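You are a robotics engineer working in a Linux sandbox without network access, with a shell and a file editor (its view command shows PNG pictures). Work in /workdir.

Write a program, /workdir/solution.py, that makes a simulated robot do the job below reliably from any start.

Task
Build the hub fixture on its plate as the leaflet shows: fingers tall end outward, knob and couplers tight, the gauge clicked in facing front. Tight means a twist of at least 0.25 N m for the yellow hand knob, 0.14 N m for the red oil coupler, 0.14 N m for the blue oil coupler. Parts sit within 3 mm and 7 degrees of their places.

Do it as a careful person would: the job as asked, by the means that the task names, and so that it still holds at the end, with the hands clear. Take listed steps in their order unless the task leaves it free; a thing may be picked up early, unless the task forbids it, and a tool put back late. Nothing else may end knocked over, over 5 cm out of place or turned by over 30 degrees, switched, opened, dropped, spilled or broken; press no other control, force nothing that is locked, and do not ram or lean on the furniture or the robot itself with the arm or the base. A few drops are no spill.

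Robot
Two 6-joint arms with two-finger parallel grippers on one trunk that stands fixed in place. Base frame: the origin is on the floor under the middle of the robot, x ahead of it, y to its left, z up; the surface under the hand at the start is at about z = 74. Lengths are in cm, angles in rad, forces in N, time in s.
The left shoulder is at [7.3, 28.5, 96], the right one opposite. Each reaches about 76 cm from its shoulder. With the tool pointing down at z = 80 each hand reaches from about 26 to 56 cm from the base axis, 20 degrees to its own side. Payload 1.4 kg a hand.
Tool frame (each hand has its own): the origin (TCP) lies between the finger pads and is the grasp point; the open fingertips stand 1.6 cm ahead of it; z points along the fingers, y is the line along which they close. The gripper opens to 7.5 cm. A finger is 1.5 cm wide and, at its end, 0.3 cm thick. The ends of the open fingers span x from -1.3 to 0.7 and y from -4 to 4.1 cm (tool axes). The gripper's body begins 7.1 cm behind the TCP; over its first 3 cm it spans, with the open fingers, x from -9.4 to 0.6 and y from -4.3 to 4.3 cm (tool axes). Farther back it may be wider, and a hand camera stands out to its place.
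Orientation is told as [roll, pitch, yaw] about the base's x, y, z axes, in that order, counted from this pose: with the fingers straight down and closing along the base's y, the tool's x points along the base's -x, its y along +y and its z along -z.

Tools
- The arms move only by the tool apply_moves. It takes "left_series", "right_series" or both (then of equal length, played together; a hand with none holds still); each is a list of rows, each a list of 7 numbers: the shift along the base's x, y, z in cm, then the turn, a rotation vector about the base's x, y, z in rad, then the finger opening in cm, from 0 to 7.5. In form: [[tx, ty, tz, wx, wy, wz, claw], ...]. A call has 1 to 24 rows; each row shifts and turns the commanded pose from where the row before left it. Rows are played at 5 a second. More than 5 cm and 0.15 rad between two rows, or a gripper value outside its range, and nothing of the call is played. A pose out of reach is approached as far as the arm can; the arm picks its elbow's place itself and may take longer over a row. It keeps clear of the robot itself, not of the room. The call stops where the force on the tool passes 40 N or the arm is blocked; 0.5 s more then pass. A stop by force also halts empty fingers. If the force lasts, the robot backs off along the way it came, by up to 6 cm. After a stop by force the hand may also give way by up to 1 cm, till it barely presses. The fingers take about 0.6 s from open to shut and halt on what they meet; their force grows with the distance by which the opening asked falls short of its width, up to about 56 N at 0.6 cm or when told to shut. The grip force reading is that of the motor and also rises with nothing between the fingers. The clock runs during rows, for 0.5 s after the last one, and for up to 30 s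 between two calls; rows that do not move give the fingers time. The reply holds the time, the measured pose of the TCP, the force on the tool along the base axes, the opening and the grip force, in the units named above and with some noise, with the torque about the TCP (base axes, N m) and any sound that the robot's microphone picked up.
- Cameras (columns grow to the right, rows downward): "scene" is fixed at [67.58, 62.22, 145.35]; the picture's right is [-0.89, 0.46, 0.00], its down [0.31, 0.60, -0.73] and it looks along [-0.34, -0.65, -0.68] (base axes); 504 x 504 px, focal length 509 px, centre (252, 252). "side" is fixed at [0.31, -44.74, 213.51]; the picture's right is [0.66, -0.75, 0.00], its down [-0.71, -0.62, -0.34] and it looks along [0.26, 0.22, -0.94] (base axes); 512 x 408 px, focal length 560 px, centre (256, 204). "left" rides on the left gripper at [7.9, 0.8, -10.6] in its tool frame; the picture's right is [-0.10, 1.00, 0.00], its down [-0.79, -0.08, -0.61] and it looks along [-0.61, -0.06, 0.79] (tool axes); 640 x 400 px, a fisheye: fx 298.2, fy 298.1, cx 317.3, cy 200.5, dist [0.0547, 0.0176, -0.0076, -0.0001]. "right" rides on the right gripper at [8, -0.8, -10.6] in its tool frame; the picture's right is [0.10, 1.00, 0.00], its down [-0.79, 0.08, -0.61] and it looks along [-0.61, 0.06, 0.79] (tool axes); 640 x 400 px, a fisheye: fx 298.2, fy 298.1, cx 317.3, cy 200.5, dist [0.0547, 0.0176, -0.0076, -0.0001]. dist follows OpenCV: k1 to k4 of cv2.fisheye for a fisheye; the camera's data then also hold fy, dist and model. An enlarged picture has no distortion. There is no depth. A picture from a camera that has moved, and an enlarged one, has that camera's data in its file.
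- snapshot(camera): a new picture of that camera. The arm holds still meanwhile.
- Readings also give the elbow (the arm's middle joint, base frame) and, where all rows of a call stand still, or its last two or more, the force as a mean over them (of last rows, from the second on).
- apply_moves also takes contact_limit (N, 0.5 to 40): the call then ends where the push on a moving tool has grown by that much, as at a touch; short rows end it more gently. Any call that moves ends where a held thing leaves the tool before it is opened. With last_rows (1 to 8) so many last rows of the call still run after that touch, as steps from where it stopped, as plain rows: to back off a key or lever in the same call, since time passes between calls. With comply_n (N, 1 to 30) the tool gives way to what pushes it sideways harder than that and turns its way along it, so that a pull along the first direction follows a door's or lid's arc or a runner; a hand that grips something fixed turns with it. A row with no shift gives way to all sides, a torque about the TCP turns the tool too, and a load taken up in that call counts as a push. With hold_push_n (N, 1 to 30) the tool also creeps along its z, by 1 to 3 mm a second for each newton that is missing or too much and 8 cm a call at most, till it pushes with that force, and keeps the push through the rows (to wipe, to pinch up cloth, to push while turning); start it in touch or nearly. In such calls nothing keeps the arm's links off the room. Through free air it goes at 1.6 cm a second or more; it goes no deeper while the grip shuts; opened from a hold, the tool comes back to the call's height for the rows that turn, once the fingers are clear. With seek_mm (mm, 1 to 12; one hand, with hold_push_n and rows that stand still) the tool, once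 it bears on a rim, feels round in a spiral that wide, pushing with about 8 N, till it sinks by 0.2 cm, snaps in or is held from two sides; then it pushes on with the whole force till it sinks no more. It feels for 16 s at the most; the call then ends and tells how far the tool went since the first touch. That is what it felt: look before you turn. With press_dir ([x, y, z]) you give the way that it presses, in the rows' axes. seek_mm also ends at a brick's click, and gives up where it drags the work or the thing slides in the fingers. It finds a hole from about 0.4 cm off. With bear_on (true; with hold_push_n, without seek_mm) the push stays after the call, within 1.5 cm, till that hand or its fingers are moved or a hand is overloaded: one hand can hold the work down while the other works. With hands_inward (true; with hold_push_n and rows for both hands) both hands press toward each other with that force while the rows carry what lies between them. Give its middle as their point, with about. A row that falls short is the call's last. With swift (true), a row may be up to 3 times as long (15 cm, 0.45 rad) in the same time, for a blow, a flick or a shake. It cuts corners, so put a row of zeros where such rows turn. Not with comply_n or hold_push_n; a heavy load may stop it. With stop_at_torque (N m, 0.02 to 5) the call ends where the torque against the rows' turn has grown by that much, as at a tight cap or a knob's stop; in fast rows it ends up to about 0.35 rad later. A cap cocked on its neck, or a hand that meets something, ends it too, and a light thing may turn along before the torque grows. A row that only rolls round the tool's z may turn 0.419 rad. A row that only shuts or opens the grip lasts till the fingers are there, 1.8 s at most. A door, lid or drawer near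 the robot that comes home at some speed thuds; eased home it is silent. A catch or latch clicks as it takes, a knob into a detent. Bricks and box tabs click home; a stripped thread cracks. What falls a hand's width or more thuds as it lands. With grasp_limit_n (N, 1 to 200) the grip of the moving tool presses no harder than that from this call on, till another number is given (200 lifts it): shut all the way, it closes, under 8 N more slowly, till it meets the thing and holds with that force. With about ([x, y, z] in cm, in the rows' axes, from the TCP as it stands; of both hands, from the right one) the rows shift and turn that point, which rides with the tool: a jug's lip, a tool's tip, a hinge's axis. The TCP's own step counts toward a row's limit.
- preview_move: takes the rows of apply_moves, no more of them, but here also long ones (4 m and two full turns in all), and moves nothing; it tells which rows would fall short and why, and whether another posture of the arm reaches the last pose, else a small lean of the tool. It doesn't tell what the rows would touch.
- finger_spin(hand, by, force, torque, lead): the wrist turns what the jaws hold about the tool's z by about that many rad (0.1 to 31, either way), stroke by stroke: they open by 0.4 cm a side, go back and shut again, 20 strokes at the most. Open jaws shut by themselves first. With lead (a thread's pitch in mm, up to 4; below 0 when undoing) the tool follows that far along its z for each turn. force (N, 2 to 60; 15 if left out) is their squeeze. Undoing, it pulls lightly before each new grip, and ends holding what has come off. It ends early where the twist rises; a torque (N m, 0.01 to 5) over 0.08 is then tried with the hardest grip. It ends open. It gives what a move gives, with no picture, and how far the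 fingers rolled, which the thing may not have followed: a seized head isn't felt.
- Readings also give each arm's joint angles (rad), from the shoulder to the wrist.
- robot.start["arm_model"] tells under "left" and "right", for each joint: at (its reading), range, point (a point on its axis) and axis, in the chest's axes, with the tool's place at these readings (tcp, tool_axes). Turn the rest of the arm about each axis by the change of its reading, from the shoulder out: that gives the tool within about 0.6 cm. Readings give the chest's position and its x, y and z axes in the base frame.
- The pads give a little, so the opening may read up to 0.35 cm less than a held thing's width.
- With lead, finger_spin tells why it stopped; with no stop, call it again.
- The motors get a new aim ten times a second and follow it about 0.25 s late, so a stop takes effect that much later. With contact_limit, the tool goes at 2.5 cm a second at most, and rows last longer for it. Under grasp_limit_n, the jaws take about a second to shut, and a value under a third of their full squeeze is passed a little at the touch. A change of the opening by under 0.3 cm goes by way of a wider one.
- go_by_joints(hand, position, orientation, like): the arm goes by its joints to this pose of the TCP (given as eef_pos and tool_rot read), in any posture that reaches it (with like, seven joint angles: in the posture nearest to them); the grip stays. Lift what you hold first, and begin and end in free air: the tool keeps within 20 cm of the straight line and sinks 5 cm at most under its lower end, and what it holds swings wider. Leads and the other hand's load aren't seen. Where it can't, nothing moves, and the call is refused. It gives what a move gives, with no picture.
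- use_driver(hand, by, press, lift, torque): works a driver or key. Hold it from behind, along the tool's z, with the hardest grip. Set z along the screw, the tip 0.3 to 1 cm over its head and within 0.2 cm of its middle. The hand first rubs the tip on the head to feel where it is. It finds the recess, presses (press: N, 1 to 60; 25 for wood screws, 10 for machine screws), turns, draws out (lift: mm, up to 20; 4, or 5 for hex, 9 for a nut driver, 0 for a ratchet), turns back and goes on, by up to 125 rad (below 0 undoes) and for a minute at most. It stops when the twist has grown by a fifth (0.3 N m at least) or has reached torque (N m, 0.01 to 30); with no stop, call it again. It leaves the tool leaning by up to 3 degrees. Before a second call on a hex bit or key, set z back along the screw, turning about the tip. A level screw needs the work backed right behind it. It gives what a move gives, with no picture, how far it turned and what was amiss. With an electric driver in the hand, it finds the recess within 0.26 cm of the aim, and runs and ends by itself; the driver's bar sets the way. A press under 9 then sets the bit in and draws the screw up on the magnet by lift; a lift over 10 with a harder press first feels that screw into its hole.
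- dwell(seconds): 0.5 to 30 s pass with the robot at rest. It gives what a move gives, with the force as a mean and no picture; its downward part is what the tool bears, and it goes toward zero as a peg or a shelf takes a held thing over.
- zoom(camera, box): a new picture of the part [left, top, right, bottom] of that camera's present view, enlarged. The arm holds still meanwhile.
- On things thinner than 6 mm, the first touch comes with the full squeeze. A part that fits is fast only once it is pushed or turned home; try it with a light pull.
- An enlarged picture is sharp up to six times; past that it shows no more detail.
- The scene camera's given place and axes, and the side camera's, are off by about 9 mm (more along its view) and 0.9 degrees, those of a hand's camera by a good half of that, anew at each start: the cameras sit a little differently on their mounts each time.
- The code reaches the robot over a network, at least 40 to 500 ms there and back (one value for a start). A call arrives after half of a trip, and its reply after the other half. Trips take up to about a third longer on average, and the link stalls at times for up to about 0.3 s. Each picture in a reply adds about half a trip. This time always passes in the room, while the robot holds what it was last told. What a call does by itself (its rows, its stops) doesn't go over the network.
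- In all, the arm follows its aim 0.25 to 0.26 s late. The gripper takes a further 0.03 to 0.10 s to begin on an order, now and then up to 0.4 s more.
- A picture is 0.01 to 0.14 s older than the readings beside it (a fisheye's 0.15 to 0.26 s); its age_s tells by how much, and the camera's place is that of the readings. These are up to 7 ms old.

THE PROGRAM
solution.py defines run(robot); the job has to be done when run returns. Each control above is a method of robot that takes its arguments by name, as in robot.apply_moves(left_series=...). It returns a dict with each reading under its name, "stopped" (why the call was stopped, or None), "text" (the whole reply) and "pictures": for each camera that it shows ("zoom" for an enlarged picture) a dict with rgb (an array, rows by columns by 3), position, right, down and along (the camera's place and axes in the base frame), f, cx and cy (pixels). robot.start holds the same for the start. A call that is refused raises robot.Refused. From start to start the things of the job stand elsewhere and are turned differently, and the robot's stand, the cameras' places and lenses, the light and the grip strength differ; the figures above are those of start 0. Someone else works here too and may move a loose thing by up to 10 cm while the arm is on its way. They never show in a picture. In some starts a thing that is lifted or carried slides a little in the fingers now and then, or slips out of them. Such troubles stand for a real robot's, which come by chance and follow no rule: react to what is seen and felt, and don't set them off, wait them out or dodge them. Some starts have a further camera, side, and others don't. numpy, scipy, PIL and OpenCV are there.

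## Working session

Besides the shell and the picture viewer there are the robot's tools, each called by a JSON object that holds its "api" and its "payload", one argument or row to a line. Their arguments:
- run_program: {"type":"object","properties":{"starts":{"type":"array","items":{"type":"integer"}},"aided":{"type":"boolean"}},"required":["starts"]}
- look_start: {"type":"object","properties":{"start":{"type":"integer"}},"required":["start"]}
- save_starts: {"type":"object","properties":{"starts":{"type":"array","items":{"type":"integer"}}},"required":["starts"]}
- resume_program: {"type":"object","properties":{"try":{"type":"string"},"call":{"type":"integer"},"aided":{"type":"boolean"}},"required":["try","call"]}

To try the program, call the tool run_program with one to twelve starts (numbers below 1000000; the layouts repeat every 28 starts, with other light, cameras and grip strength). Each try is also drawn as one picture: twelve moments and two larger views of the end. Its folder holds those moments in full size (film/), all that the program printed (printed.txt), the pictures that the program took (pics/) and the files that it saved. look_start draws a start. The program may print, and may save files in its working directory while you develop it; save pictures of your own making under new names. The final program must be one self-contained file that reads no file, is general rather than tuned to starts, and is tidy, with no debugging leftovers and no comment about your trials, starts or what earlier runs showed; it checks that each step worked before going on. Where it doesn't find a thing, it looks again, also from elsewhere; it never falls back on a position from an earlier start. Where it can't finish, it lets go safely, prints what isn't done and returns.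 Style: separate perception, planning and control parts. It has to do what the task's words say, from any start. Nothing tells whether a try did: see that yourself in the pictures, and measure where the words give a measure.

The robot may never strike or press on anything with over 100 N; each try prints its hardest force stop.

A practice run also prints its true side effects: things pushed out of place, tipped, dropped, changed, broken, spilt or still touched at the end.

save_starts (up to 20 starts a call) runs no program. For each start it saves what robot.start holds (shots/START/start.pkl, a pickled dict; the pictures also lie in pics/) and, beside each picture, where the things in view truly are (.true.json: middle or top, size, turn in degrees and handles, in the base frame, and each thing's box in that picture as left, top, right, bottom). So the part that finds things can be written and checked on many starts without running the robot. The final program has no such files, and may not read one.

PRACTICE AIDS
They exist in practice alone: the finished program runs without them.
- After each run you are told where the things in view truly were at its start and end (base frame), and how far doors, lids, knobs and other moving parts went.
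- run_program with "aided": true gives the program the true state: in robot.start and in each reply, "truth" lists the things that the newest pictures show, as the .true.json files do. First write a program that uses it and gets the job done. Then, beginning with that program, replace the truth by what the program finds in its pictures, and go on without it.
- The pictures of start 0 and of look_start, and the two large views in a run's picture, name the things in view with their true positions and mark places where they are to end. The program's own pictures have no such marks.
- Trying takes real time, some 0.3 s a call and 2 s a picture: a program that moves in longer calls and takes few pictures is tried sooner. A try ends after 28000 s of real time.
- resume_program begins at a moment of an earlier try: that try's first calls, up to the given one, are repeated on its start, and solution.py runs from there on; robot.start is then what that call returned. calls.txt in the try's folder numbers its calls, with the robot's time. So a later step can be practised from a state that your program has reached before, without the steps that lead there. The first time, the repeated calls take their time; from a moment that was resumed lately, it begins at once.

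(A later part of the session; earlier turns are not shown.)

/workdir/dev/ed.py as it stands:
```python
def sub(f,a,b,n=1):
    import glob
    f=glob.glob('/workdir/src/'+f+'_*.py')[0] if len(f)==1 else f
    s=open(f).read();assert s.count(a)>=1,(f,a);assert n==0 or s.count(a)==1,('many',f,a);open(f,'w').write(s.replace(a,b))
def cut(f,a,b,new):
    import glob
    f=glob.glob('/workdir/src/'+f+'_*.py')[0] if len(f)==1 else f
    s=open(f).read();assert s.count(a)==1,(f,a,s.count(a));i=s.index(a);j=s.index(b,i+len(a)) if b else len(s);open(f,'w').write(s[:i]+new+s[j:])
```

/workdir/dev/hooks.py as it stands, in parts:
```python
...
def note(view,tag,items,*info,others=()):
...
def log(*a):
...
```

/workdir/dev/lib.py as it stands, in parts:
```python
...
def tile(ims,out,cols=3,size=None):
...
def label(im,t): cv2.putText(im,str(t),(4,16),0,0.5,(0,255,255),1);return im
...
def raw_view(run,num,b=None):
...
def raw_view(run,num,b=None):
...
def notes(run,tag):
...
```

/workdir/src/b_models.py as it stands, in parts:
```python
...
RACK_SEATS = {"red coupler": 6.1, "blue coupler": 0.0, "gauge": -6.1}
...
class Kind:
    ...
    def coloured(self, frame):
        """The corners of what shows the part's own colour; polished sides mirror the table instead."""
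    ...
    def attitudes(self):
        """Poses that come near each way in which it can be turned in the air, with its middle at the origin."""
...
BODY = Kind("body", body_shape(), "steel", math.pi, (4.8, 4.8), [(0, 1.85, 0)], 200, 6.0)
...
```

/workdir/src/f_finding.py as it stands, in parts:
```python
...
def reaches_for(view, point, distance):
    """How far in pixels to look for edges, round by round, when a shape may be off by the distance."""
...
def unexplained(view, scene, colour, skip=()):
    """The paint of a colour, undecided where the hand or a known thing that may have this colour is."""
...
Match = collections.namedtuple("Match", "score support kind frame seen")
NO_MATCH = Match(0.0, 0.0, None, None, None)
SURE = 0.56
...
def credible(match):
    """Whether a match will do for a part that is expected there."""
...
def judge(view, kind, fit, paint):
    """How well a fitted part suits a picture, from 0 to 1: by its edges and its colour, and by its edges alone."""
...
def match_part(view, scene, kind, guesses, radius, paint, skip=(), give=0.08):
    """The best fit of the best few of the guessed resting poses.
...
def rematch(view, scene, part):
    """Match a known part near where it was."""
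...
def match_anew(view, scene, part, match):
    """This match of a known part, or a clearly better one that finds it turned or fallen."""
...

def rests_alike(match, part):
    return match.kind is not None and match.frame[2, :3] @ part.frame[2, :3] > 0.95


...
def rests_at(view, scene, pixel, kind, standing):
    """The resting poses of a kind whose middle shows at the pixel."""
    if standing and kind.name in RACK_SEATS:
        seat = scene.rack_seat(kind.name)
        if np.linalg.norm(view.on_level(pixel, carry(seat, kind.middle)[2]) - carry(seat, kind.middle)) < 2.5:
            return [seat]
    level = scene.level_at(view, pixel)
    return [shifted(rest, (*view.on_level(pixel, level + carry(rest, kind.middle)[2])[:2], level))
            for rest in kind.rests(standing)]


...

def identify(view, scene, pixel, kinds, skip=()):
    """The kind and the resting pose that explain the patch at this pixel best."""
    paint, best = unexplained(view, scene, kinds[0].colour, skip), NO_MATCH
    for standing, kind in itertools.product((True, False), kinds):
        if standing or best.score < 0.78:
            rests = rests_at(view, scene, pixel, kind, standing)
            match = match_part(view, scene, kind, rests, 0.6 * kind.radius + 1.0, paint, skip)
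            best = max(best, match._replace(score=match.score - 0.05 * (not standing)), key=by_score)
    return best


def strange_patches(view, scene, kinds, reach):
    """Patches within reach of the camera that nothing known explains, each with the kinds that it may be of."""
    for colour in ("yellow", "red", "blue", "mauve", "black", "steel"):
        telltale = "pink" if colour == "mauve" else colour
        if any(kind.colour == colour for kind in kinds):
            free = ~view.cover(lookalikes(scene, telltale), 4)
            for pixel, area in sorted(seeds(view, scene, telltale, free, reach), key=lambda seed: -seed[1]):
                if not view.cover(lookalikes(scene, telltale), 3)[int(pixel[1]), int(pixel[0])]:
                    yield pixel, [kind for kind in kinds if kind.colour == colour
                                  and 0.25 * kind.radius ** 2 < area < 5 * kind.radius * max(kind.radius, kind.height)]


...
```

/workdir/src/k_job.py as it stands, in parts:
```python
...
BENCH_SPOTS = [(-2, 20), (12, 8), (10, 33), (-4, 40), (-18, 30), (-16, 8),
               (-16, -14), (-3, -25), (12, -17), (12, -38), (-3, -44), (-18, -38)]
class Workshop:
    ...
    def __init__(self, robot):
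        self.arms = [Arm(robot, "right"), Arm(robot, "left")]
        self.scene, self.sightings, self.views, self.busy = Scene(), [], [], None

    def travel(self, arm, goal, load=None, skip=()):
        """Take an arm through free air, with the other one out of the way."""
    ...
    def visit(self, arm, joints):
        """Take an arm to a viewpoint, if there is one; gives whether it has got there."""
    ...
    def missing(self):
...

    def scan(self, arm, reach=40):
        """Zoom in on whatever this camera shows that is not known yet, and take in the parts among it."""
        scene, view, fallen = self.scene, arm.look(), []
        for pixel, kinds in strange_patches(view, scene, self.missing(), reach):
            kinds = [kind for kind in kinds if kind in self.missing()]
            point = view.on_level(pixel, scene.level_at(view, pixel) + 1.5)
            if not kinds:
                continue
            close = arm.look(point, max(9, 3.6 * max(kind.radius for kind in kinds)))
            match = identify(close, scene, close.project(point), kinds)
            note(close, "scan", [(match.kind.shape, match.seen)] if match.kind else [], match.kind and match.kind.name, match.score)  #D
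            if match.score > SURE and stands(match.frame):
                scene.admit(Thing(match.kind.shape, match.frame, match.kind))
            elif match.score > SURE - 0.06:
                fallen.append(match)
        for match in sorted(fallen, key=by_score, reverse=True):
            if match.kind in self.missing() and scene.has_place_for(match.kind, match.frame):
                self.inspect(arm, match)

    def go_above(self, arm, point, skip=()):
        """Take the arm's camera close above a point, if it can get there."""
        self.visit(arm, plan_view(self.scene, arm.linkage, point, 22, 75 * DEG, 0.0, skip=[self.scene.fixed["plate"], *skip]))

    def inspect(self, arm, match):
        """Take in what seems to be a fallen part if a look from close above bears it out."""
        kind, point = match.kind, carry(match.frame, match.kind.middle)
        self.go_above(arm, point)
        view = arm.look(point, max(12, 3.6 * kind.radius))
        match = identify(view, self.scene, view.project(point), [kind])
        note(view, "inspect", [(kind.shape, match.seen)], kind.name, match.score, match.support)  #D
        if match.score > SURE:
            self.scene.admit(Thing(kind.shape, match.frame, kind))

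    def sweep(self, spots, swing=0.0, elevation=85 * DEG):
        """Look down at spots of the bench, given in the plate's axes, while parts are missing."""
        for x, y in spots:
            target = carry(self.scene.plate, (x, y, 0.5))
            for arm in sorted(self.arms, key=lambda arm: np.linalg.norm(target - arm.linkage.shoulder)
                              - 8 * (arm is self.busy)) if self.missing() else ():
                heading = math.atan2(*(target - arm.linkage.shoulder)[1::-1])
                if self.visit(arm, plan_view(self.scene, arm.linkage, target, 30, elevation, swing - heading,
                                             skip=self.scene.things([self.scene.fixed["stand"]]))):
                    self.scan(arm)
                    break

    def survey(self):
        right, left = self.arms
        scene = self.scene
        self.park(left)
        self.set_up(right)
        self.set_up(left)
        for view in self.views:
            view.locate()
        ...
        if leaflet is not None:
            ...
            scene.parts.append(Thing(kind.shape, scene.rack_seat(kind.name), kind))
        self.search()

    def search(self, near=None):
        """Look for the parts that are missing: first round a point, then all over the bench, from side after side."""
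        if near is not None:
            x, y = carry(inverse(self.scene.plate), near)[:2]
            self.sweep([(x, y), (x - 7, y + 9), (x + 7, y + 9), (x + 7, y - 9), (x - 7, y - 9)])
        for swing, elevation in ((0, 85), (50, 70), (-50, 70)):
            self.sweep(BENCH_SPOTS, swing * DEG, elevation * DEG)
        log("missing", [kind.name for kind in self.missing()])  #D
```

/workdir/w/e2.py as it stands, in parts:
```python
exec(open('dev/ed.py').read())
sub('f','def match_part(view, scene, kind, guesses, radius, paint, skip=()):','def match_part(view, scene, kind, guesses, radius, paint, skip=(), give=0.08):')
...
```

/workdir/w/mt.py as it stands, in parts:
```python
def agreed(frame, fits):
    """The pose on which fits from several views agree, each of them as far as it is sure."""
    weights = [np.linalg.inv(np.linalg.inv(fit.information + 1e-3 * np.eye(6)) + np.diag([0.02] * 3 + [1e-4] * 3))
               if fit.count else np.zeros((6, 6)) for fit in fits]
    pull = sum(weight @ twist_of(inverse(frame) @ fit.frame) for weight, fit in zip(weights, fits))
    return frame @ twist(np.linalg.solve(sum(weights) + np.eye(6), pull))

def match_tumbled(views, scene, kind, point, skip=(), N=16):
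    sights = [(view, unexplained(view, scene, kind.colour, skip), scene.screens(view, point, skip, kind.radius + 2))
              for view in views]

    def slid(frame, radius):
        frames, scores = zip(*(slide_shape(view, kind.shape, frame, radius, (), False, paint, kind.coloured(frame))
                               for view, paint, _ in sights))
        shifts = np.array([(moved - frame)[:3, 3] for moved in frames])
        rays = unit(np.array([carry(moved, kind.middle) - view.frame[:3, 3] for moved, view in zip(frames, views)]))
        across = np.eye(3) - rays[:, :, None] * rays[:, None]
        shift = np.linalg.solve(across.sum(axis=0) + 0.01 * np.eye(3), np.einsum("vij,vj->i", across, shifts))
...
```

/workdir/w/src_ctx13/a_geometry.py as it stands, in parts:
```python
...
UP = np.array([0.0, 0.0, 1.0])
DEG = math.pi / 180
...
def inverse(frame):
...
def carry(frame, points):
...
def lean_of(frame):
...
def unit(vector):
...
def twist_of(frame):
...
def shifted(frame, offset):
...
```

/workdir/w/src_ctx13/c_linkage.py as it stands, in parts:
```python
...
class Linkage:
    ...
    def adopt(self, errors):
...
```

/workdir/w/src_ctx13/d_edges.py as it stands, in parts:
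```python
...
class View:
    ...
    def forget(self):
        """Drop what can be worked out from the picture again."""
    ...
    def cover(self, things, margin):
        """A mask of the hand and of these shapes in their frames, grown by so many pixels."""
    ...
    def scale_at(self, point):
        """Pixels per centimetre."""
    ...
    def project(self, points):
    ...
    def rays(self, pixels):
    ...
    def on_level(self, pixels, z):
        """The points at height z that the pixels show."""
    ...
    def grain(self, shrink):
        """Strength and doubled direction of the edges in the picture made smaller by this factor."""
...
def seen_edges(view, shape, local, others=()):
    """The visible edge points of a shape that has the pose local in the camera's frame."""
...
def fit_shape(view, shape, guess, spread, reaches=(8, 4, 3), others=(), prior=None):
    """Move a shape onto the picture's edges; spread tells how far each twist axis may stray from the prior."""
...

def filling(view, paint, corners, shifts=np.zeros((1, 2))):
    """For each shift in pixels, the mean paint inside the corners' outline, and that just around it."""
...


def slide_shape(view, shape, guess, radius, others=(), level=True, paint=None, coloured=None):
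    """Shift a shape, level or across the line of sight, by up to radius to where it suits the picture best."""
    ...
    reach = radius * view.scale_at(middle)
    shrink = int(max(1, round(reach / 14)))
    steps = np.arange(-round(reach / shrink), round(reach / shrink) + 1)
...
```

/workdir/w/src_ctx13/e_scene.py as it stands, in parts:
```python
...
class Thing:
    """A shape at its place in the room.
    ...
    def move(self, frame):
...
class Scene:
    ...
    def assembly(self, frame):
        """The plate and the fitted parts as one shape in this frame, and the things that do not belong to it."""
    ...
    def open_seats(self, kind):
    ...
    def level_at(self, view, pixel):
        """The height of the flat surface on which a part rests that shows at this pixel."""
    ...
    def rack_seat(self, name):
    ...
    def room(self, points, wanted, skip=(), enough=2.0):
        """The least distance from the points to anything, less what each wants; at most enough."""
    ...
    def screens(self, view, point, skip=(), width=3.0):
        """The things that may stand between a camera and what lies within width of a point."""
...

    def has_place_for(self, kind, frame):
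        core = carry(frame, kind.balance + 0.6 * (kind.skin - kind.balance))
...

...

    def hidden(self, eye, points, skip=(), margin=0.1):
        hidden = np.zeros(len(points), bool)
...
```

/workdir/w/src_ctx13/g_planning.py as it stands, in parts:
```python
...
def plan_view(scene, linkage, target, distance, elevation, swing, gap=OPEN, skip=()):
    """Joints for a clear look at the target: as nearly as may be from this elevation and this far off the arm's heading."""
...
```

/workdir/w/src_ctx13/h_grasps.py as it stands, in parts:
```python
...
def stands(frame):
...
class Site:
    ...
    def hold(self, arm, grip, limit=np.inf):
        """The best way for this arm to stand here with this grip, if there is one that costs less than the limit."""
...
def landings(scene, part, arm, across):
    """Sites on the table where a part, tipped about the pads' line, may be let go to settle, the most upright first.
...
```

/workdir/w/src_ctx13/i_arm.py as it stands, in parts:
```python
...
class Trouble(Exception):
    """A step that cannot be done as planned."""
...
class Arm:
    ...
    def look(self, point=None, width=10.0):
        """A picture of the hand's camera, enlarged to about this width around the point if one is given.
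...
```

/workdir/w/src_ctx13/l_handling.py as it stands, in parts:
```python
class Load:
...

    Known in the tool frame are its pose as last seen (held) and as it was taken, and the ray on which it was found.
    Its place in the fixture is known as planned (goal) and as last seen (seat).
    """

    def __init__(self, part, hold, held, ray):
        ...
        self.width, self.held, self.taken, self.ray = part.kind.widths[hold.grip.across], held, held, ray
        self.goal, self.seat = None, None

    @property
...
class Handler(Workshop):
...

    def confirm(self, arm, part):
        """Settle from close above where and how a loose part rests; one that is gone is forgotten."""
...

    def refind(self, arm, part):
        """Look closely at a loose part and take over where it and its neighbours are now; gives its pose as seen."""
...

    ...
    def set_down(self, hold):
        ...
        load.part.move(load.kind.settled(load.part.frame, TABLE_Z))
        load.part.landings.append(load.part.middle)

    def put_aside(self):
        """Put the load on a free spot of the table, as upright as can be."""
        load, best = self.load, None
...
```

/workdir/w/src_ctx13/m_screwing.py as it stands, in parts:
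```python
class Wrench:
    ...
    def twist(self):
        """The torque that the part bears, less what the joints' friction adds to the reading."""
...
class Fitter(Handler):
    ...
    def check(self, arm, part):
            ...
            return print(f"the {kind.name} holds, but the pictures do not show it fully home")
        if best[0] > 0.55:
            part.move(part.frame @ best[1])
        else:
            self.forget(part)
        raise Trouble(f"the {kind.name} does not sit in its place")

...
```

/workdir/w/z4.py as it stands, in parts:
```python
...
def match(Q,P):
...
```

View /workdir/w/a.png

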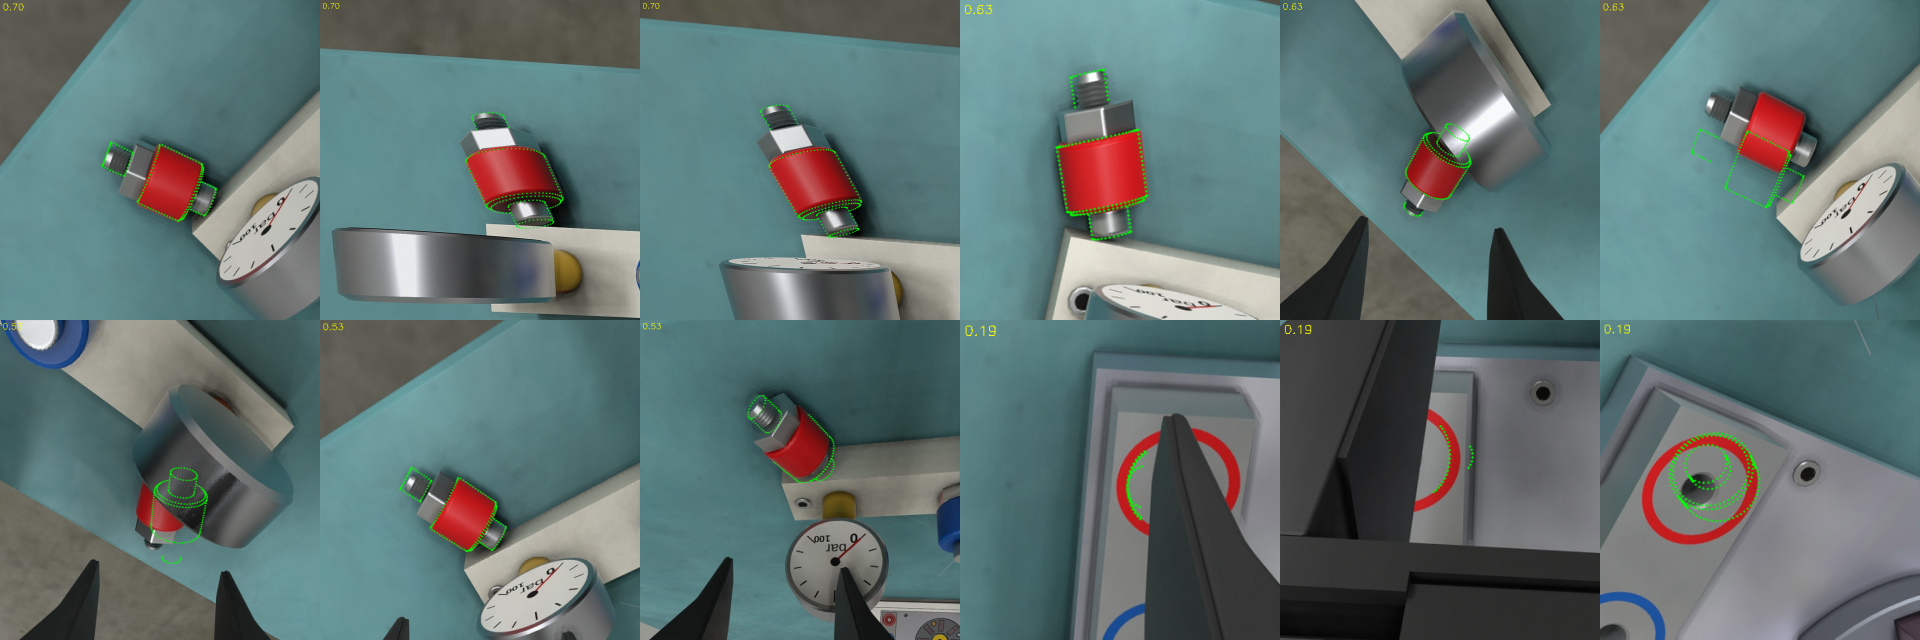

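```bash
cd /workdir && python - <<'EOF'
import glob,re,collections,numpy as np
D=collections.defaultdict(list)
for f in sorted(glob.glob('runs/047_*/log.txt')):
    if '115' in f: continue
    prev=''
    first=False;n=0
    for l in open(f):
        if '== plan' in l: n=0
        m=re.match(r'\[(\d+)\] seated (\w[\w ]*?) (\d\.\d+) (\d+) \[(.*)\] (\S+)',l)
        if m:
            t=np.array(m[5].split(),float);D[m[2],min(n,1)].append((float(m[3])*float(m[6]),np.linalg.norm(t[:3])));n+=1
for k,v in sorted(D.items()):
    v=np.array(v);print(k,len(v),'sure',np.percentile(v[:,0],[0,10,25,50,90]).round(2),'off',np.percentile(v[:,1],[50,75,90,100]).round(2))
EOF
grep -h cocked runs/047_*/log.txt | wc -l; grep -c cocked runs/047_*/log.txt
```

```text
('blue coupler', 0) 9 sure [0.63 0.68 0.71 0.75 0.8 ] off [0.11 0.12 0.12 0.12]
('body', 0) 10 sure [0.66 0.68 0.76 0.81 0.87] off [0.11 0.11 0.12 0.13]
('collet', 0) 10 sure [0.64 0.67 0.76 0.8  0.84] off [0.05 0.1  0.12 0.12]
('cone', 0) 11 sure [0.15 0.86 0.87 0.89 0.91] off [0.08 0.11 0.11 0.14]
('cone', 1) 3 sure [0.15 0.15 0.16 0.16 0.17] off [0.01 0.07 0.1  0.13]
('dowel', 0) 20 sure [0.58 0.61 0.75 0.85 0.91] off [0.01 0.04 0.06 0.18]
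('finger', 0) 81 sure [0.   0.   0.62 0.86 0.98] off [0.06 0.11 0.15 0.45]
('finger', 1) 113 sure [0.   0.68 0.79 0.86 0.95] off [0.05 0.07 0.11 0.47]
('gauge', 0) 9 sure [0.73 0.75 0.76 0.89 0.91] off [0.11 0.13 0.15 0.18]
('knob', 0) 10 sure [0.63 0.65 0.69 0.8  0.89] off [0.15 0.15 0.2  0.33]
('pin', 0) 20 sure [0.74 0.78 0.84 0.86 0.95] off [0.08 0.09 0.1  0.11]
('red coupler', 0) 9 sure [0.69 0.71 0.72 0.73 0.75] off [0.14 0.15 0.16 0.18]
('spring', 0) 10 sure [0.65 0.73 0.78 0.84 0.91] off [0.04 0.04 0.05 0.11]
20
runs/047_start113/log.txt:0
runs/047_start114/log.txt:0
runs/047_start115/log.txt:14
runs/047_start119/log.txt:0
runs/047_start122/log.txt:0
runs/047_start123/log.txt:0
runs/047_start126/log.txt:1
runs/047_start127/log.txt:0
runs/047_start131/log.txt:5
runs/047_start133/log.txt:0
runs/047_start136/log.txt:0
runs/047_start139/log.txt:0
```

```bash
cd /workdir && grep -h -B2 -A2 "seated cone 0.1" runs/047_*/log.txt | cut -c1-150; grep -l "seated cone 0.1" runs/047_*/log.txt; grep -h -A1 cocked runs/047_start126/log.txt runs/047_start131/log.txt | cut -c1-150; python dev/sum.py 047 | grep -E "start(126|131)" | cut -c1-1500
```

```text
[651] !! stopped in row 12 (right hand): the held thing left the tool; the commanded pose is now the measured one
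[654] base 0.73 486 [ 0.188  0.191 -0.239  0.005 -0.004  0.002]
[654] seated cone 0.16 107 [ 0.008 -0.013 -0.004  0.008 -0.001 -0.   ] 0.95
[656]   moving [-0.009  0.109  0.013]
[657] base 0.61 1227 [ 0.136  0.134 -0.069 -0.001  0.001 -0.003]
[657] seated cone 0.16 148 [ 0.017 -0.011  0.126  0.005  0.007 -0.   ] 1.00
[659] base 0.65 1146 [ 0.107 -0.002 -0.098 -0.004 -0.    -0.004]
[659] seated cone 0.15 131 [-0.002  0.009  0.01  -0.001 -0.009  0.   ] 1.00
[661]   moving [-0.039  0.127  0.029]
[662] base 0.63 1300 [ 0.054  0.172 -0.122  0.001  0.    -0.002]
[662] seated cone 0.17 130 [-0.001 -0.002 -0.013  0.006 -0.006  0.   ] 1.00
[666] missing []
[666] checkpoint  cpu 162.27 MB 147 02:53:46
runs/047_start131/log.txt
[332]   cocked 0.62 0.65 [ 0.004  0.128  0.02   0.103 -0.021  0.018]
[332] seated finger 0.62 117 [ 0.008 -0.016  0.112 -0.016  0.005  0.002] 1.00
--
[121]   cocked 0.30 0.67 [ 0.046  0.102  0.105 -0.021 -0.066  0.   ]
[121] seated dowel 0.67 86 [ 0.046  0.102  0.105 -0.021 -0.066  0.   ] 0.91
--
[257]   cocked 0.22 0.86 [ 0.063  0.094  0.437  0.237 -0.015  0.026]
[257] seated finger 0.86 91 [ 0.063  0.094  0.437  0.237 -0.015  0.026] 1.00
--
[260]   cocked 0.53 0.94 [-0.012  0.096  0.429  0.231  0.007  0.015]
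[260] seated finger 0.94 125 [-0.012  0.096  0.429  0.231  0.007  0.015] 1.00
--
[262]   cocked 0.14 0.92 [0.039 0.187 0.348 0.239 0.011 0.02 ]
[262] seated finger 0.92 106 [0.039 0.187 0.348 0.239 0.011 0.02 ] 1.00
--
[265]   cocked 0.33 0.92 [-0.014  0.16   0.438  0.251  0.     0.026]
[265] seated finger 0.92 122 [-0.014  0.16   0.438  0.251  0.     0.026] 1.00
047_start126  |92 dowR8:dv |109 dowL0:dsv |128 bodL29:dsdsv |156 finR24:dsv |175 finR24:ds*3dvv |207 finR8:dv |225 finR16:ds*3v |255 finR10:dv |273 finR0:dv |293 finR0>: |310 finR24:dsv |332 finR29>: |346 finL24:dvvvvvvvvvvv |384 pinL29:dsv |407 pinL24:dv |428 sprR16^:dstdsv |451 colL38:dddv |478 conL29^:dsv |499 knoL29:dcTv |624 redR0:dscTv |677 bluR0:dscTv |730 gauR16:d (snap)sv
047_start131  |99 dowR35:dsv |121 dowL32:dv |143 bodL42:dsdsv |170 finR40hh^~12: <180 is not in hand as it should > <181 while putting aside:  1 : he> |186 finR40hh^~12:dsv |207 finR40hh^~15:dsssvv |234 finR38h^~15:dssvvvv <265 does not sit in its place> |266 finR38hh^~15:dsv |291 finR50>: |312 finL29^~9:dv |335 finR35^~6: |339 finR0>: |356 finR28^~3:dv |377 finR42>: |395 finL29:dv |420 finR8>: |438 finR24:dsv |460 finR55>: |476 finR29: <486 is not in hand as it should > <487 while putting aside:  1 : he> |493 finR29:ds*3dvvvvvvvvv |538 pinL46:dv |562 pinL35:dsv |583 sprL55hhhh: <588 fingers do not get round spr> |589 sprL55hhhh:dv |611 colR35:ds*3v |640 conR35^: (thud) <651  12 : held thing left tool>vvvv |666 conL42^:dv |691 knoL42:dcTv |916 redR16:dcTv |969 bluR29:dcTv |1025 gauR38:ds (snap)sv
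```

```bash
cd /workdir/w && cat > se.py <<'EOF'
def strange_edges(view, scene):
    scale, plate = view.scale_at(scene.plate[:3, 3]), scene.fixed["plate"]
    shape, others = scene.assembly(np.eye(4))
    known = np.zeros((view.height, view.width), np.uint8)
    for x, y in seen_edges(view, shape, inverse(view.frame))[1].round().astype(int).tolist():
        cv2.circle(known, (x, y), round(0.35 * scale), 1, -1)
    free = view.cover([(shape, np.eye(4))], 0) & ~view.cover(others, round(0.3 * scale)) & (known == 0)
    edges = np.linalg.norm(view.grain(1), axis=2) > 0.045 ** 2
    density = cv2.GaussianBlur(np.float32(edges & free), (0, 0), 0.7 * scale) * scale
    return density, edges&free, free
EOF
cat > t4.py <<'EOF'
exec(open('/workdir/dev/lib.py').read());exec(open('/workdir/w/se.py').read())
ims=[]
for run in sys.argv[1:]:
  ns=notes(run,'seated')
  for n in [ns[0],ns[1],ns[2],ns[len(ns)//2],ns[-6],ns[-5]]:
    v=raw_view(run,n);sc=v.b.scene
    sc.parts=[p for p in sc.parts if p.fitted]
    d,e,free=strange_edges(v,sc);im=v.rgb[...,::-1].copy();im[~free]//=2;im[e]=(0,0,255)
    y,x=np.unravel_index(d.argmax(),d.shape);cv2.circle(im,(int(x),int(y)),8,(0,255,0),2)
    im=cv2.resize(im,(320,320));ims.append(label(im,'%.2f sc %.0f'%(d.max(),v.scale_at(sc.plate[:3,3]))))
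tile(ims,'/workdir/w/a.png',6,320)
EOF
timeout 500 python t4.py 047_start114 047_start119 047_start122 047_start131 047_start139
```

```text
(no output)
```

View /workdir/w/a.png

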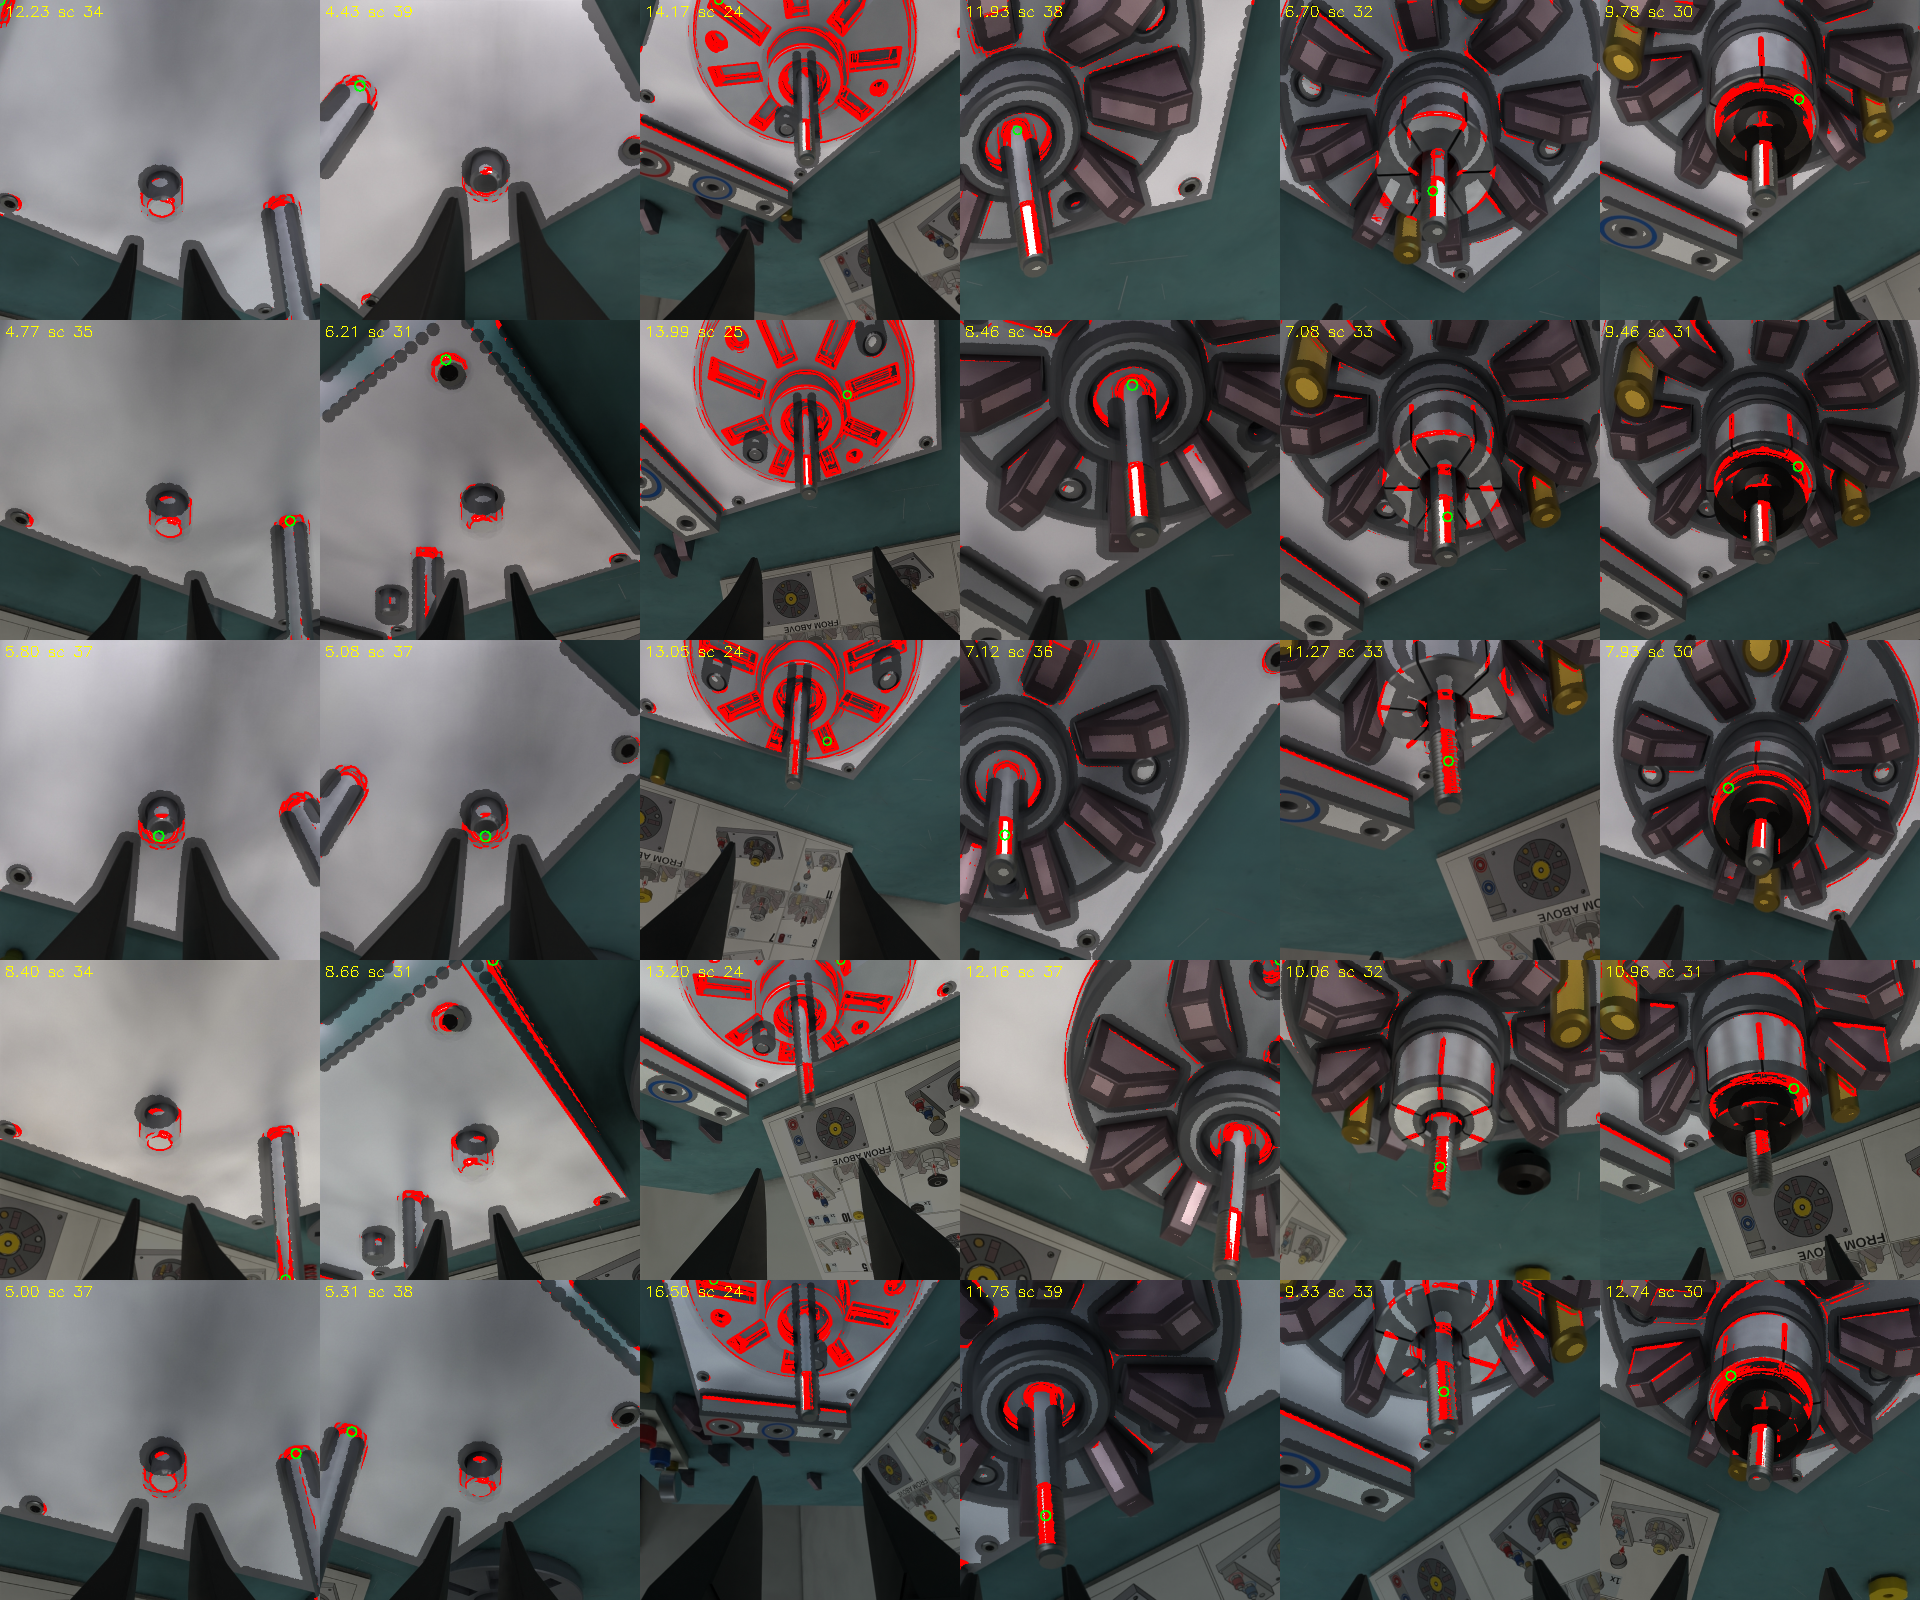

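```bash
cd /workdir && python - <<'EOF'
exec(open('dev/ed.py').read())
sub('d','def slide_shape(view, shape, guess, radius, others=(), level=True, paint=None, coloured=None):','def slide_shape(view, shape, guess, radius, others=(), level=True, paint=None, coloured=None, fineness=14):')
sub('d','round(reach / 14)','round(reach / fineness)')
sub('d','''def filling(view''','''def agreed(frame, fits):
    """The pose near this one on which fits from several views agree, each as far as it is sure."""
    fits, apart = [fit for fit in fits if fit.count], np.diag([0.15] * 3 + [0.01] * 3) ** 2
    weights = [np.linalg.inv(np.linalg.inv(fit.information + 1e-3 * np.eye(6)) + apart) for fit in fits]
    pull = sum((weight @ twist_of(inverse(frame) @ fit.frame) for weight, fit in zip(weights, fits)), np.zeros(6))
    return frame @ twist(np.linalg.solve(sum(weights) + np.eye(6), pull))


def meeting(rays, points):
    """The point nearest to lines that run along the rays through the points, and how far it is from the farthest."""
    across = np.eye(3) - rays[:, :, None] * rays[:, None]
    offsets = points - points.mean(axis=0)
    shift = np.linalg.solve(across.sum(axis=0) + 0.01 * np.eye(3), np.einsum("vij,vj->i", across, offsets))
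    return points.mean(axis=0) + shift, np.linalg.norm(np.einsum("vij,vj->vi", across, offsets - shift), axis=1).max()


def filling(view''')
sub('f','''def rests_alike(''','''def match_tumbled(views, scene, kind, guess, skip=()):
    """Find a part that may lie or lean in any way near a guessed pose, in views from different sides."""
    point = carry(guess, kind.middle)
    sights = [(view, unexplained(view, scene, kind.colour, skip), scene.screens(view, point, skip, kind.radius + 2))
              for view in views]

    def slid(frame, radius, sights):
        frames, scores = zip(*(slide_shape(view, kind.shape, frame, radius, (), False, paint, kind.coloured(frame), 8)
                               for view, paint, _ in sights))
        middles = np.array([carry(moved, kind.middle) for moved in frames])
        middle, miss = meeting(unit(middles - [view.frame[:3, 3] for view, _, _ in sights]), middles)
        return np.mean(scores) - 0.15 * miss, shifted(frame, middle - carry(frame, kind.middle))

    def best_few(frames, radius, sights, count):
        ranked = sorted((slid(frame, radius, sights) for frame in frames), key=lambda entry: -entry[0])
        return [frame for _, frame in ranked[:count]]

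    def fitted(frame):
        for swing, off in ((0.15, 0.7), (0.08, 0.4), (0.005, 0.4)):
            fits = [fit_shape(view, kind.shape, frame, [0.25] * 3 + [swing] * 3, reaches_for(view, point, off), others)
                    for view, _, others in sights]
            frame = agreed(frame, fits)
        marks = [judge(view, kind, fit, paint) for fit, (view, paint, _) in zip(fits, sights)]
        return Match(*np.average(marks, axis=0, weights=[fit.count + 1 for fit in fits]), kind, frame, frame)

    frames = best_few([shifted(attitude, point) for attitude in kind.attitudes()], 2.0, sights[-2:], 80)
    best = max(map(fitted, [guess] + best_few(frames, 0.6, sights, 10)), key=by_score)
    rest = kind.settled(best.frame, scene.level_at(views[0], views[0].project(carry(best.frame, kind.middle))))
    settled = rest[2, :3] @ best.frame[2, :3] > 0.99 and abs(((rest - best.frame) @ np.r_[kind.middle, 1])[2]) < 0.5
    return best._replace(frame=rest) if settled else best


def rests_alike(''')
cut('f','''    if standing and kind.name in RACK_SEATS:''','''    level = scene.level_at(view, pixel)''','''    if standing and kind.name in RACK_SEATS:
        seats = [scene.rack_seat(kind.name), *scene.open_seats(kind)]
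        return [seat for seat in seats
                if np.linalg.norm(view.on_level(pixel, carry(seat, kind.middle)[2]) - carry(seat, kind.middle)) < 2.5]
''')
cut('f','def identify(','def strange_patches','''def identify(view, scene, pixel, kinds, skip=(), radius=0.0):
    """The kind and the resting pose that explain best what is at this pixel, or within a radius (cm) of it."""
    best = NO_MATCH
    for standing, kind in itertools.product((True, False), kinds):
        rests = rests_at(view, scene, pixel, kind, standing) if standing or best.score < 0.78 else []
        if rests:
            paint = unexplained(view, scene, kind.colour, skip)
            match = match_part(view, scene, kind, rests, max(radius, 0.6 * kind.radius + 1.0), paint, skip)
            best = max(best, match._replace(score=match.score - 0.05 * (not standing)), key=by_score)
    return best


''')
cut('e','    def has_place_for','    def hidden','''    def has_place_for(self, kind, frame, skip=()):
        core = carry(frame, kind.balance + 0.6 * (kind.skin - kind.balance))
        return self.room(core, np.zeros(len(core)), skip) > 0

    def admit(self, match, perched=False):
        """Take in a part unless something else is in its place; a perched one may have sunk into the fixture's holes."""
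        holed = [self.fixed["plate"]] + [part for part in self.parts if part.kind is BODY and part.fitted]
        if self.has_place_for(match.kind, match.frame, holed if perched else ()):
            self.parts.append(Thing(match.kind.shape, match.frame, match.kind))
            self.parts[-1].confirmed = perched

''')
cut('k','    def scan(','    def go_above','''    def scan(self, arm, reach=40):
        """Zoom in on whatever this camera shows that is not known yet, and take in the parts among it."""
        scene, view, doubtful = self.scene, arm.look(), []
        for pixel, kinds in strange_patches(view, scene, self.missing(), reach):
            kinds = [kind for kind in kinds if kind in self.missing()]
            point = view.on_level(pixel, scene.level_at(view, pixel) + 1.5)
            if not kinds or self.dismissed(point):
                continue
            close = arm.look(point, max(9, 3.6 * max(kind.radius for kind in kinds)))
            match = identify(close, scene, close.project(point), kinds)
            note(close, "scan", [(match.kind.shape, match.seen)] if match.kind else [], match.kind and match.kind.name, match.score)  #D
            if match.score > SURE and stands(match.frame) and not self.working:
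                scene.admit(match)
            elif match.score > (0.35 if self.working else SURE - 0.06):
                doubtful.append(match)
        self.inspect(arm, doubtful)

    def comb(self, swing):
        """Go over the plate piece by piece for parts that are too much like it in colour to stand out."""
        scene, target = self.scene, carry(self.scene.plate, (0, -4, 0.5))
        kinds, matches = [kind for kind in self.missing() if kind.colour in ("steel", "black")], []
        if kinds and self.visit(self.busy, plan_view(scene, self.busy.linkage, target, 28, 80 * DEG, swing, skip=scene.parts)):
            for x, y in itertools.product(np.linspace(-6.3, 6.3, 4), np.linspace(-14.5, 6.5, 6)):
                point = carry(scene.plate, (x, y, 1.5))
                close = self.busy.look(point, 8 + 2 * max(kind.radius for kind in kinds))
                matches.append(identify(close, scene, close.project(point), kinds, radius=3.0))
                match = matches[-1]; note(close, "comb", [(match.kind.shape, match.seen)] if match.kind else [], match.kind and match.kind.name, match.score)  #D
            self.inspect(self.busy, [match for match in sorted(matches, key=by_score)[-4:] if match.score > 0.3])

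    def dismissed(self, point):
        return sum(np.linalg.norm((point - spot)[:2]) < 2.5 for spot in self.inspected) > 1

    def inspect(self, arm, matches):
        """Take in those of the seeming parts that a look from several sides bears out."""
        for match in sorted(matches, key=by_score, reverse=True):
            point = carry(match.frame, match.kind.middle)
            if (match.kind in self.missing() and not self.dismissed(point)
                    and all(np.linalg.norm(part.middle - point) > 1.2 for part in self.scene.parts)):
                self.inspected.append(point)
                match = self.examine(arm, match.kind, match.frame)
                if credible(match):
                    self.scene.admit(match, perched=True)

    def examine(self, arm, kind, guess, skip=()):
        """How a part that may have tumbled rests near a guessed pose, as seen from above and from two sides."""
        scene, point, views = self.scene, carry(guess, kind.middle), []
        for swing, elevation in ((0, 80), (50, 55), (-50, 55)):
            if self.visit(arm, plan_view(scene, arm.linkage, point + 0.7 * UP, 21, elevation * DEG, swing * DEG,
                                         skip=[scene.fixed["plate"], *skip])):
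                views.append(arm.look(point, max(12, 3.6 * kind.radius)))
        match = match_tumbled(views, scene, kind, guess, skip) if views else NO_MATCH
        for view in views: note(view, "examine", [(kind.shape, match.seen), (kind.shape, None), (None, guess)][:2], kind.name, match.score, match.support)  #D
        log("examine", kind.name, len(views), match.score, match.support, match.kind and (carry(match.seen, kind.middle), match.seen[2, :3], "settled", match.frame is not match.seen), "guess", point, guess[2, :3])  #D
        return match

''')
cut('k','    def inspect(self, arm, match):','    def sweep(','')
sub('k','''        self.scene, self.sightings, self.views, self.busy = Scene(), [], [], None
''','''        self.scene, self.sightings, self.views, self.busy = Scene(), [], [], None
        self.working, self.inspected = False, []
''')
sub('k','''        self.search()

''','''        self.search()
        self.working = True

''')
sub('k','''        if near is not None:
            x, y = carry(inverse(self.scene.plate), near)[:2]''','''        self.inspected = []
        if near is not None:
            x, y = carry(inverse(self.scene.plate), near)[:2]''')
sub('k','''            self.sweep(BENCH_SPOTS, swing * DEG, elevation * DEG)
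''','''            self.sweep(BENCH_SPOTS, swing * DEG, elevation * DEG)
            if self.working:
                self.comb(swing * DEG)
''')
cut('l','    def confirm(','    def refind(','''    def adopt(self, part, match):
        """Take over how a loose part has been found to rest; one that is gone is forgotten."""
        if not credible(match):
            self.forget(part)
            raise Trouble(f"the {part.kind.name} is not where it was")
        part.move(match.frame)
        part.confirmed = True

    def reconsider(self, arm, part):
        self.adopt(part, self.examine(arm, part.kind, part.frame, [part]))

    def confirm(self, arm, part):
        """Settle from close above where a loose part is, and from the sides too if it does not rest as it did."""
        self.go_above(arm, part.middle, [part])
        view = arm.look(part.middle, max(12, 3.6 * part.kind.radius))
        match = match_anew(view, self.scene, part, rematch(view, self.scene, part))
        note(view, "confirm", [(part.kind.shape, match.seen)], match.score, match.support)  #D
        log("confirm", part.kind.name, match.score, match.kind and twist_of(inverse(part.frame) @ match.frame))  #D
        if match.score > 0.2 and not (credible(match) and rests_alike(match, part)):
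            match = self.examine(arm, part.kind, match.frame if credible(match) else part.frame, [part])
        self.adopt(part, match)

''')
sub('l','''        load.part.landings.append(load.part.middle)
''','''        load.part.landings.append(load.part.middle)
        if load.part.failed or not (stands(load.source) and lean_of(frame) < 3 * DEG):
            self.reconsider(load.arm, load.part)
''')
sub('l','''        self.goal, self.seat = None, None
''','''        self.source, self.goal, self.seat = hold.frame, None, None
''')
sub('l','''    Its place in the fixture is known as planned (goal) and as last seen (seat).''','''    Known in the room are where it came from, and its place in the fixture as planned (goal) and as last seen (seat).''')
sub('m','''        if best[0] > 0.55:
            part.move(part.frame @ best[1])
        else:
            self.forget(part)
''','''        if best[0] > 0.55:
            part.move(part.frame @ best[1])
        if best[0] < 0.8:
            self.reconsider(arm, part)
''')
EOF
grep -n "admit(\|\.inspect(\|has_place_for" src/*.py; cat dev/sum.py; cat w/dry.py | head -60
```

```text
src/e_scene.py:116:    def has_place_for(self, kind, frame, skip=()):
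src/e_scene.py:120:    def admit(self, match, perched=False):
src/e_scene.py:123:        if self.has_place_for(match.kind, match.frame, holed if perched else ()):
src/k_job.py:108:                scene.admit(match)
src/k_job.py:111:        self.inspect(arm, doubtful)
src/k_job.py:123:            self.inspect(self.busy, [match for match in sorted(matches, key=by_score)[-4:] if match.score > 0.3])
src/k_job.py:137:                    self.scene.admit(match, perched=True)
# sum.py prefix: short digest of the logs of the runs with that prefix
import sys,glob,re,os
for run in sorted(glob.glob('/workdir/runs/'+sys.argv[1]+'*')):
    if not os.path.exists(run+'/log.txt'): continue
    L=open(run+'/log.txt').read().split('\n');out=[];seen=[]
    for l in L:
        c=l.split(']')[0][1:];r=l[len(c)+3:]
        if r.startswith('== plan'):
            m=re.match(r'== plan (\D+) ([\d.]+) (\w)\w+ .* tilt ([\d.]+) ([\d.]+) up (\S+) roll (\S+) (direct|relay).*\] (\S+)',r)
            out.append(f" |{c} {m[1][:3]}{m[3].upper()}{float(m[4]):.0f}{'X' if float(m[5])>2 else 'h'*round(float(m[5])/.35)}{'^' if float(m[6])>.1 else ''}{'~%.0f'%float(m[7]) if float(m[7])>1 else ''}{'_' if float(m[9])>30 else ''}{'>' if m[8]=='relay' else ''}:")
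        elif r.startswith('  dab'): out.append('d')
        elif r.startswith('  stir'): out.append('s')
        elif r.startswith('  touch'): out.append('t')
        elif r.startswith('confirm'): out.append('C')
        elif r.startswith('catch'): out.append('c')
        elif r.startswith('tighten'): out.append('T')
        elif r.startswith('seated'): out.append('v')
        elif r.startswith('!!'):
            t=re.sub(r'the |finger |stopped in row|\(.*?\)|;.*','',r[3:])[:28]
            if out and out[-1].endswith(t+'>'): out[-1]=out[-1].replace(' <',' <+',1)
            else: out.append(f' <{c} {t}>')
        elif r.startswith('  heard'): out.append(f' ({r[9:30]})')
        elif r.startswith('missing') and '[]' not in r and r not in seen: seen.append(r);out.append(f' <{c} {r}>')
    print(os.path.basename(run),re.sub(r'(dst?){3,}',lambda m:'ds*%d'%m[0].count('d'),''.join(out)))
exec(open('/workdir/dev/lib.py').read())
pl=pickle.load(open('/workdir/w/plates2.pkl','rb'));LAY=pickle.load(open('/workdir/w/layouts.pkl','rb'))
log=lambda *a:None
class A:
    def __init__(s,side): s.side=side;s.linkage=Linkage(side,np.eye(4))
NAMES={'steel dowel':DOWEL,'brass stop pin':PIN,'grey fixture body':BODY,'rest finger':FINGER,'red spring':SPRING,'slotted collet':COLLET,'black spreader cone':CONE}
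def builder(s):
    b=Builder.__new__(Builder);b.vetted={};b.arms=[A('right'),A('left')];sc=b.scene=Scene();sc.set_plate(upright(pl[s][0],pl[s][1],76));sc.fixed['leaflet']=Thing(LEAFLET,sc.plate@pose((19,0,-2)))
    for t in LAY[s]:
        k=NAMES[t['name']];f=upright(*t['centre'][:2],74,t['yaw']*DEG*(k.period>0 or t['tilt']>45))@k.tipped(0,90 if t['tilt']>45 else 0);sc.parts.append(Thing(k.shape,f,k))
    for k in (RED_COUPLER,BLUE_COUPLER,GAUGE): sc.parts.append(Thing(k.shape,sc.rack_seat(k.name),k))
    return b
def tilt(h):
    t=h.frame@h.grip.tool;return round(math.acos(min(1,-t[2,2]))/DEG*(1 if t[2,0]<=1e-6 else -1))
def play(b,k,n=30):
    out=[]
    for _ in range(n):
        if not b.scene.open_seats(k) or not b.scene.loose(k): break
        t=time.time()
        try: m=b.plan(k);tg=m.leave.site if m.leave.site.seat else None
        except Trouble: out.append(f'{k.name[:3]}:NOWAY');break
        p=m.take.site.part;l=m.leave;k0=k;k=p.kind
        out.append(f"{k.name[:3]}{m.take.arm.side[0].upper()}{tilt(m.take)}/{tilt(l)}"+('x' if m.take.grip.across else '')+(f'g{m.take.grip.cost:.1f}' if m.take.grip.cost else '')+(f'~{lean_of(l.frame)/DEG:.0f}' if lean_of(l.frame)>.01 else '')+('_' if not stands(p.frame) else '')+('>' if l.site is not tg else '')+('!' if m.take.site.leeway>.1 else '')+f'({m.cost:.1f}'+(f',{time.time()-t:.0f}s' if time.time()-t>6 else '')+')')
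        if l.site is tg: p.move(tg.frame);p.fitted=True
        else: p.move(k.settled(l.frame,74));p.landings.append(p.middle)
        k=k0
        if l.site is tg and n<30: break
    return out
if __name__=='__main__':
  for s in map(int,sys.argv[1].split(',')):
    b=builder(s);out=[]
    for k in list(SEATS)[:7]: out+=play(b,k)
    print(s,np.round(pl[s][:2]),' '.join(out),flush=True)
```

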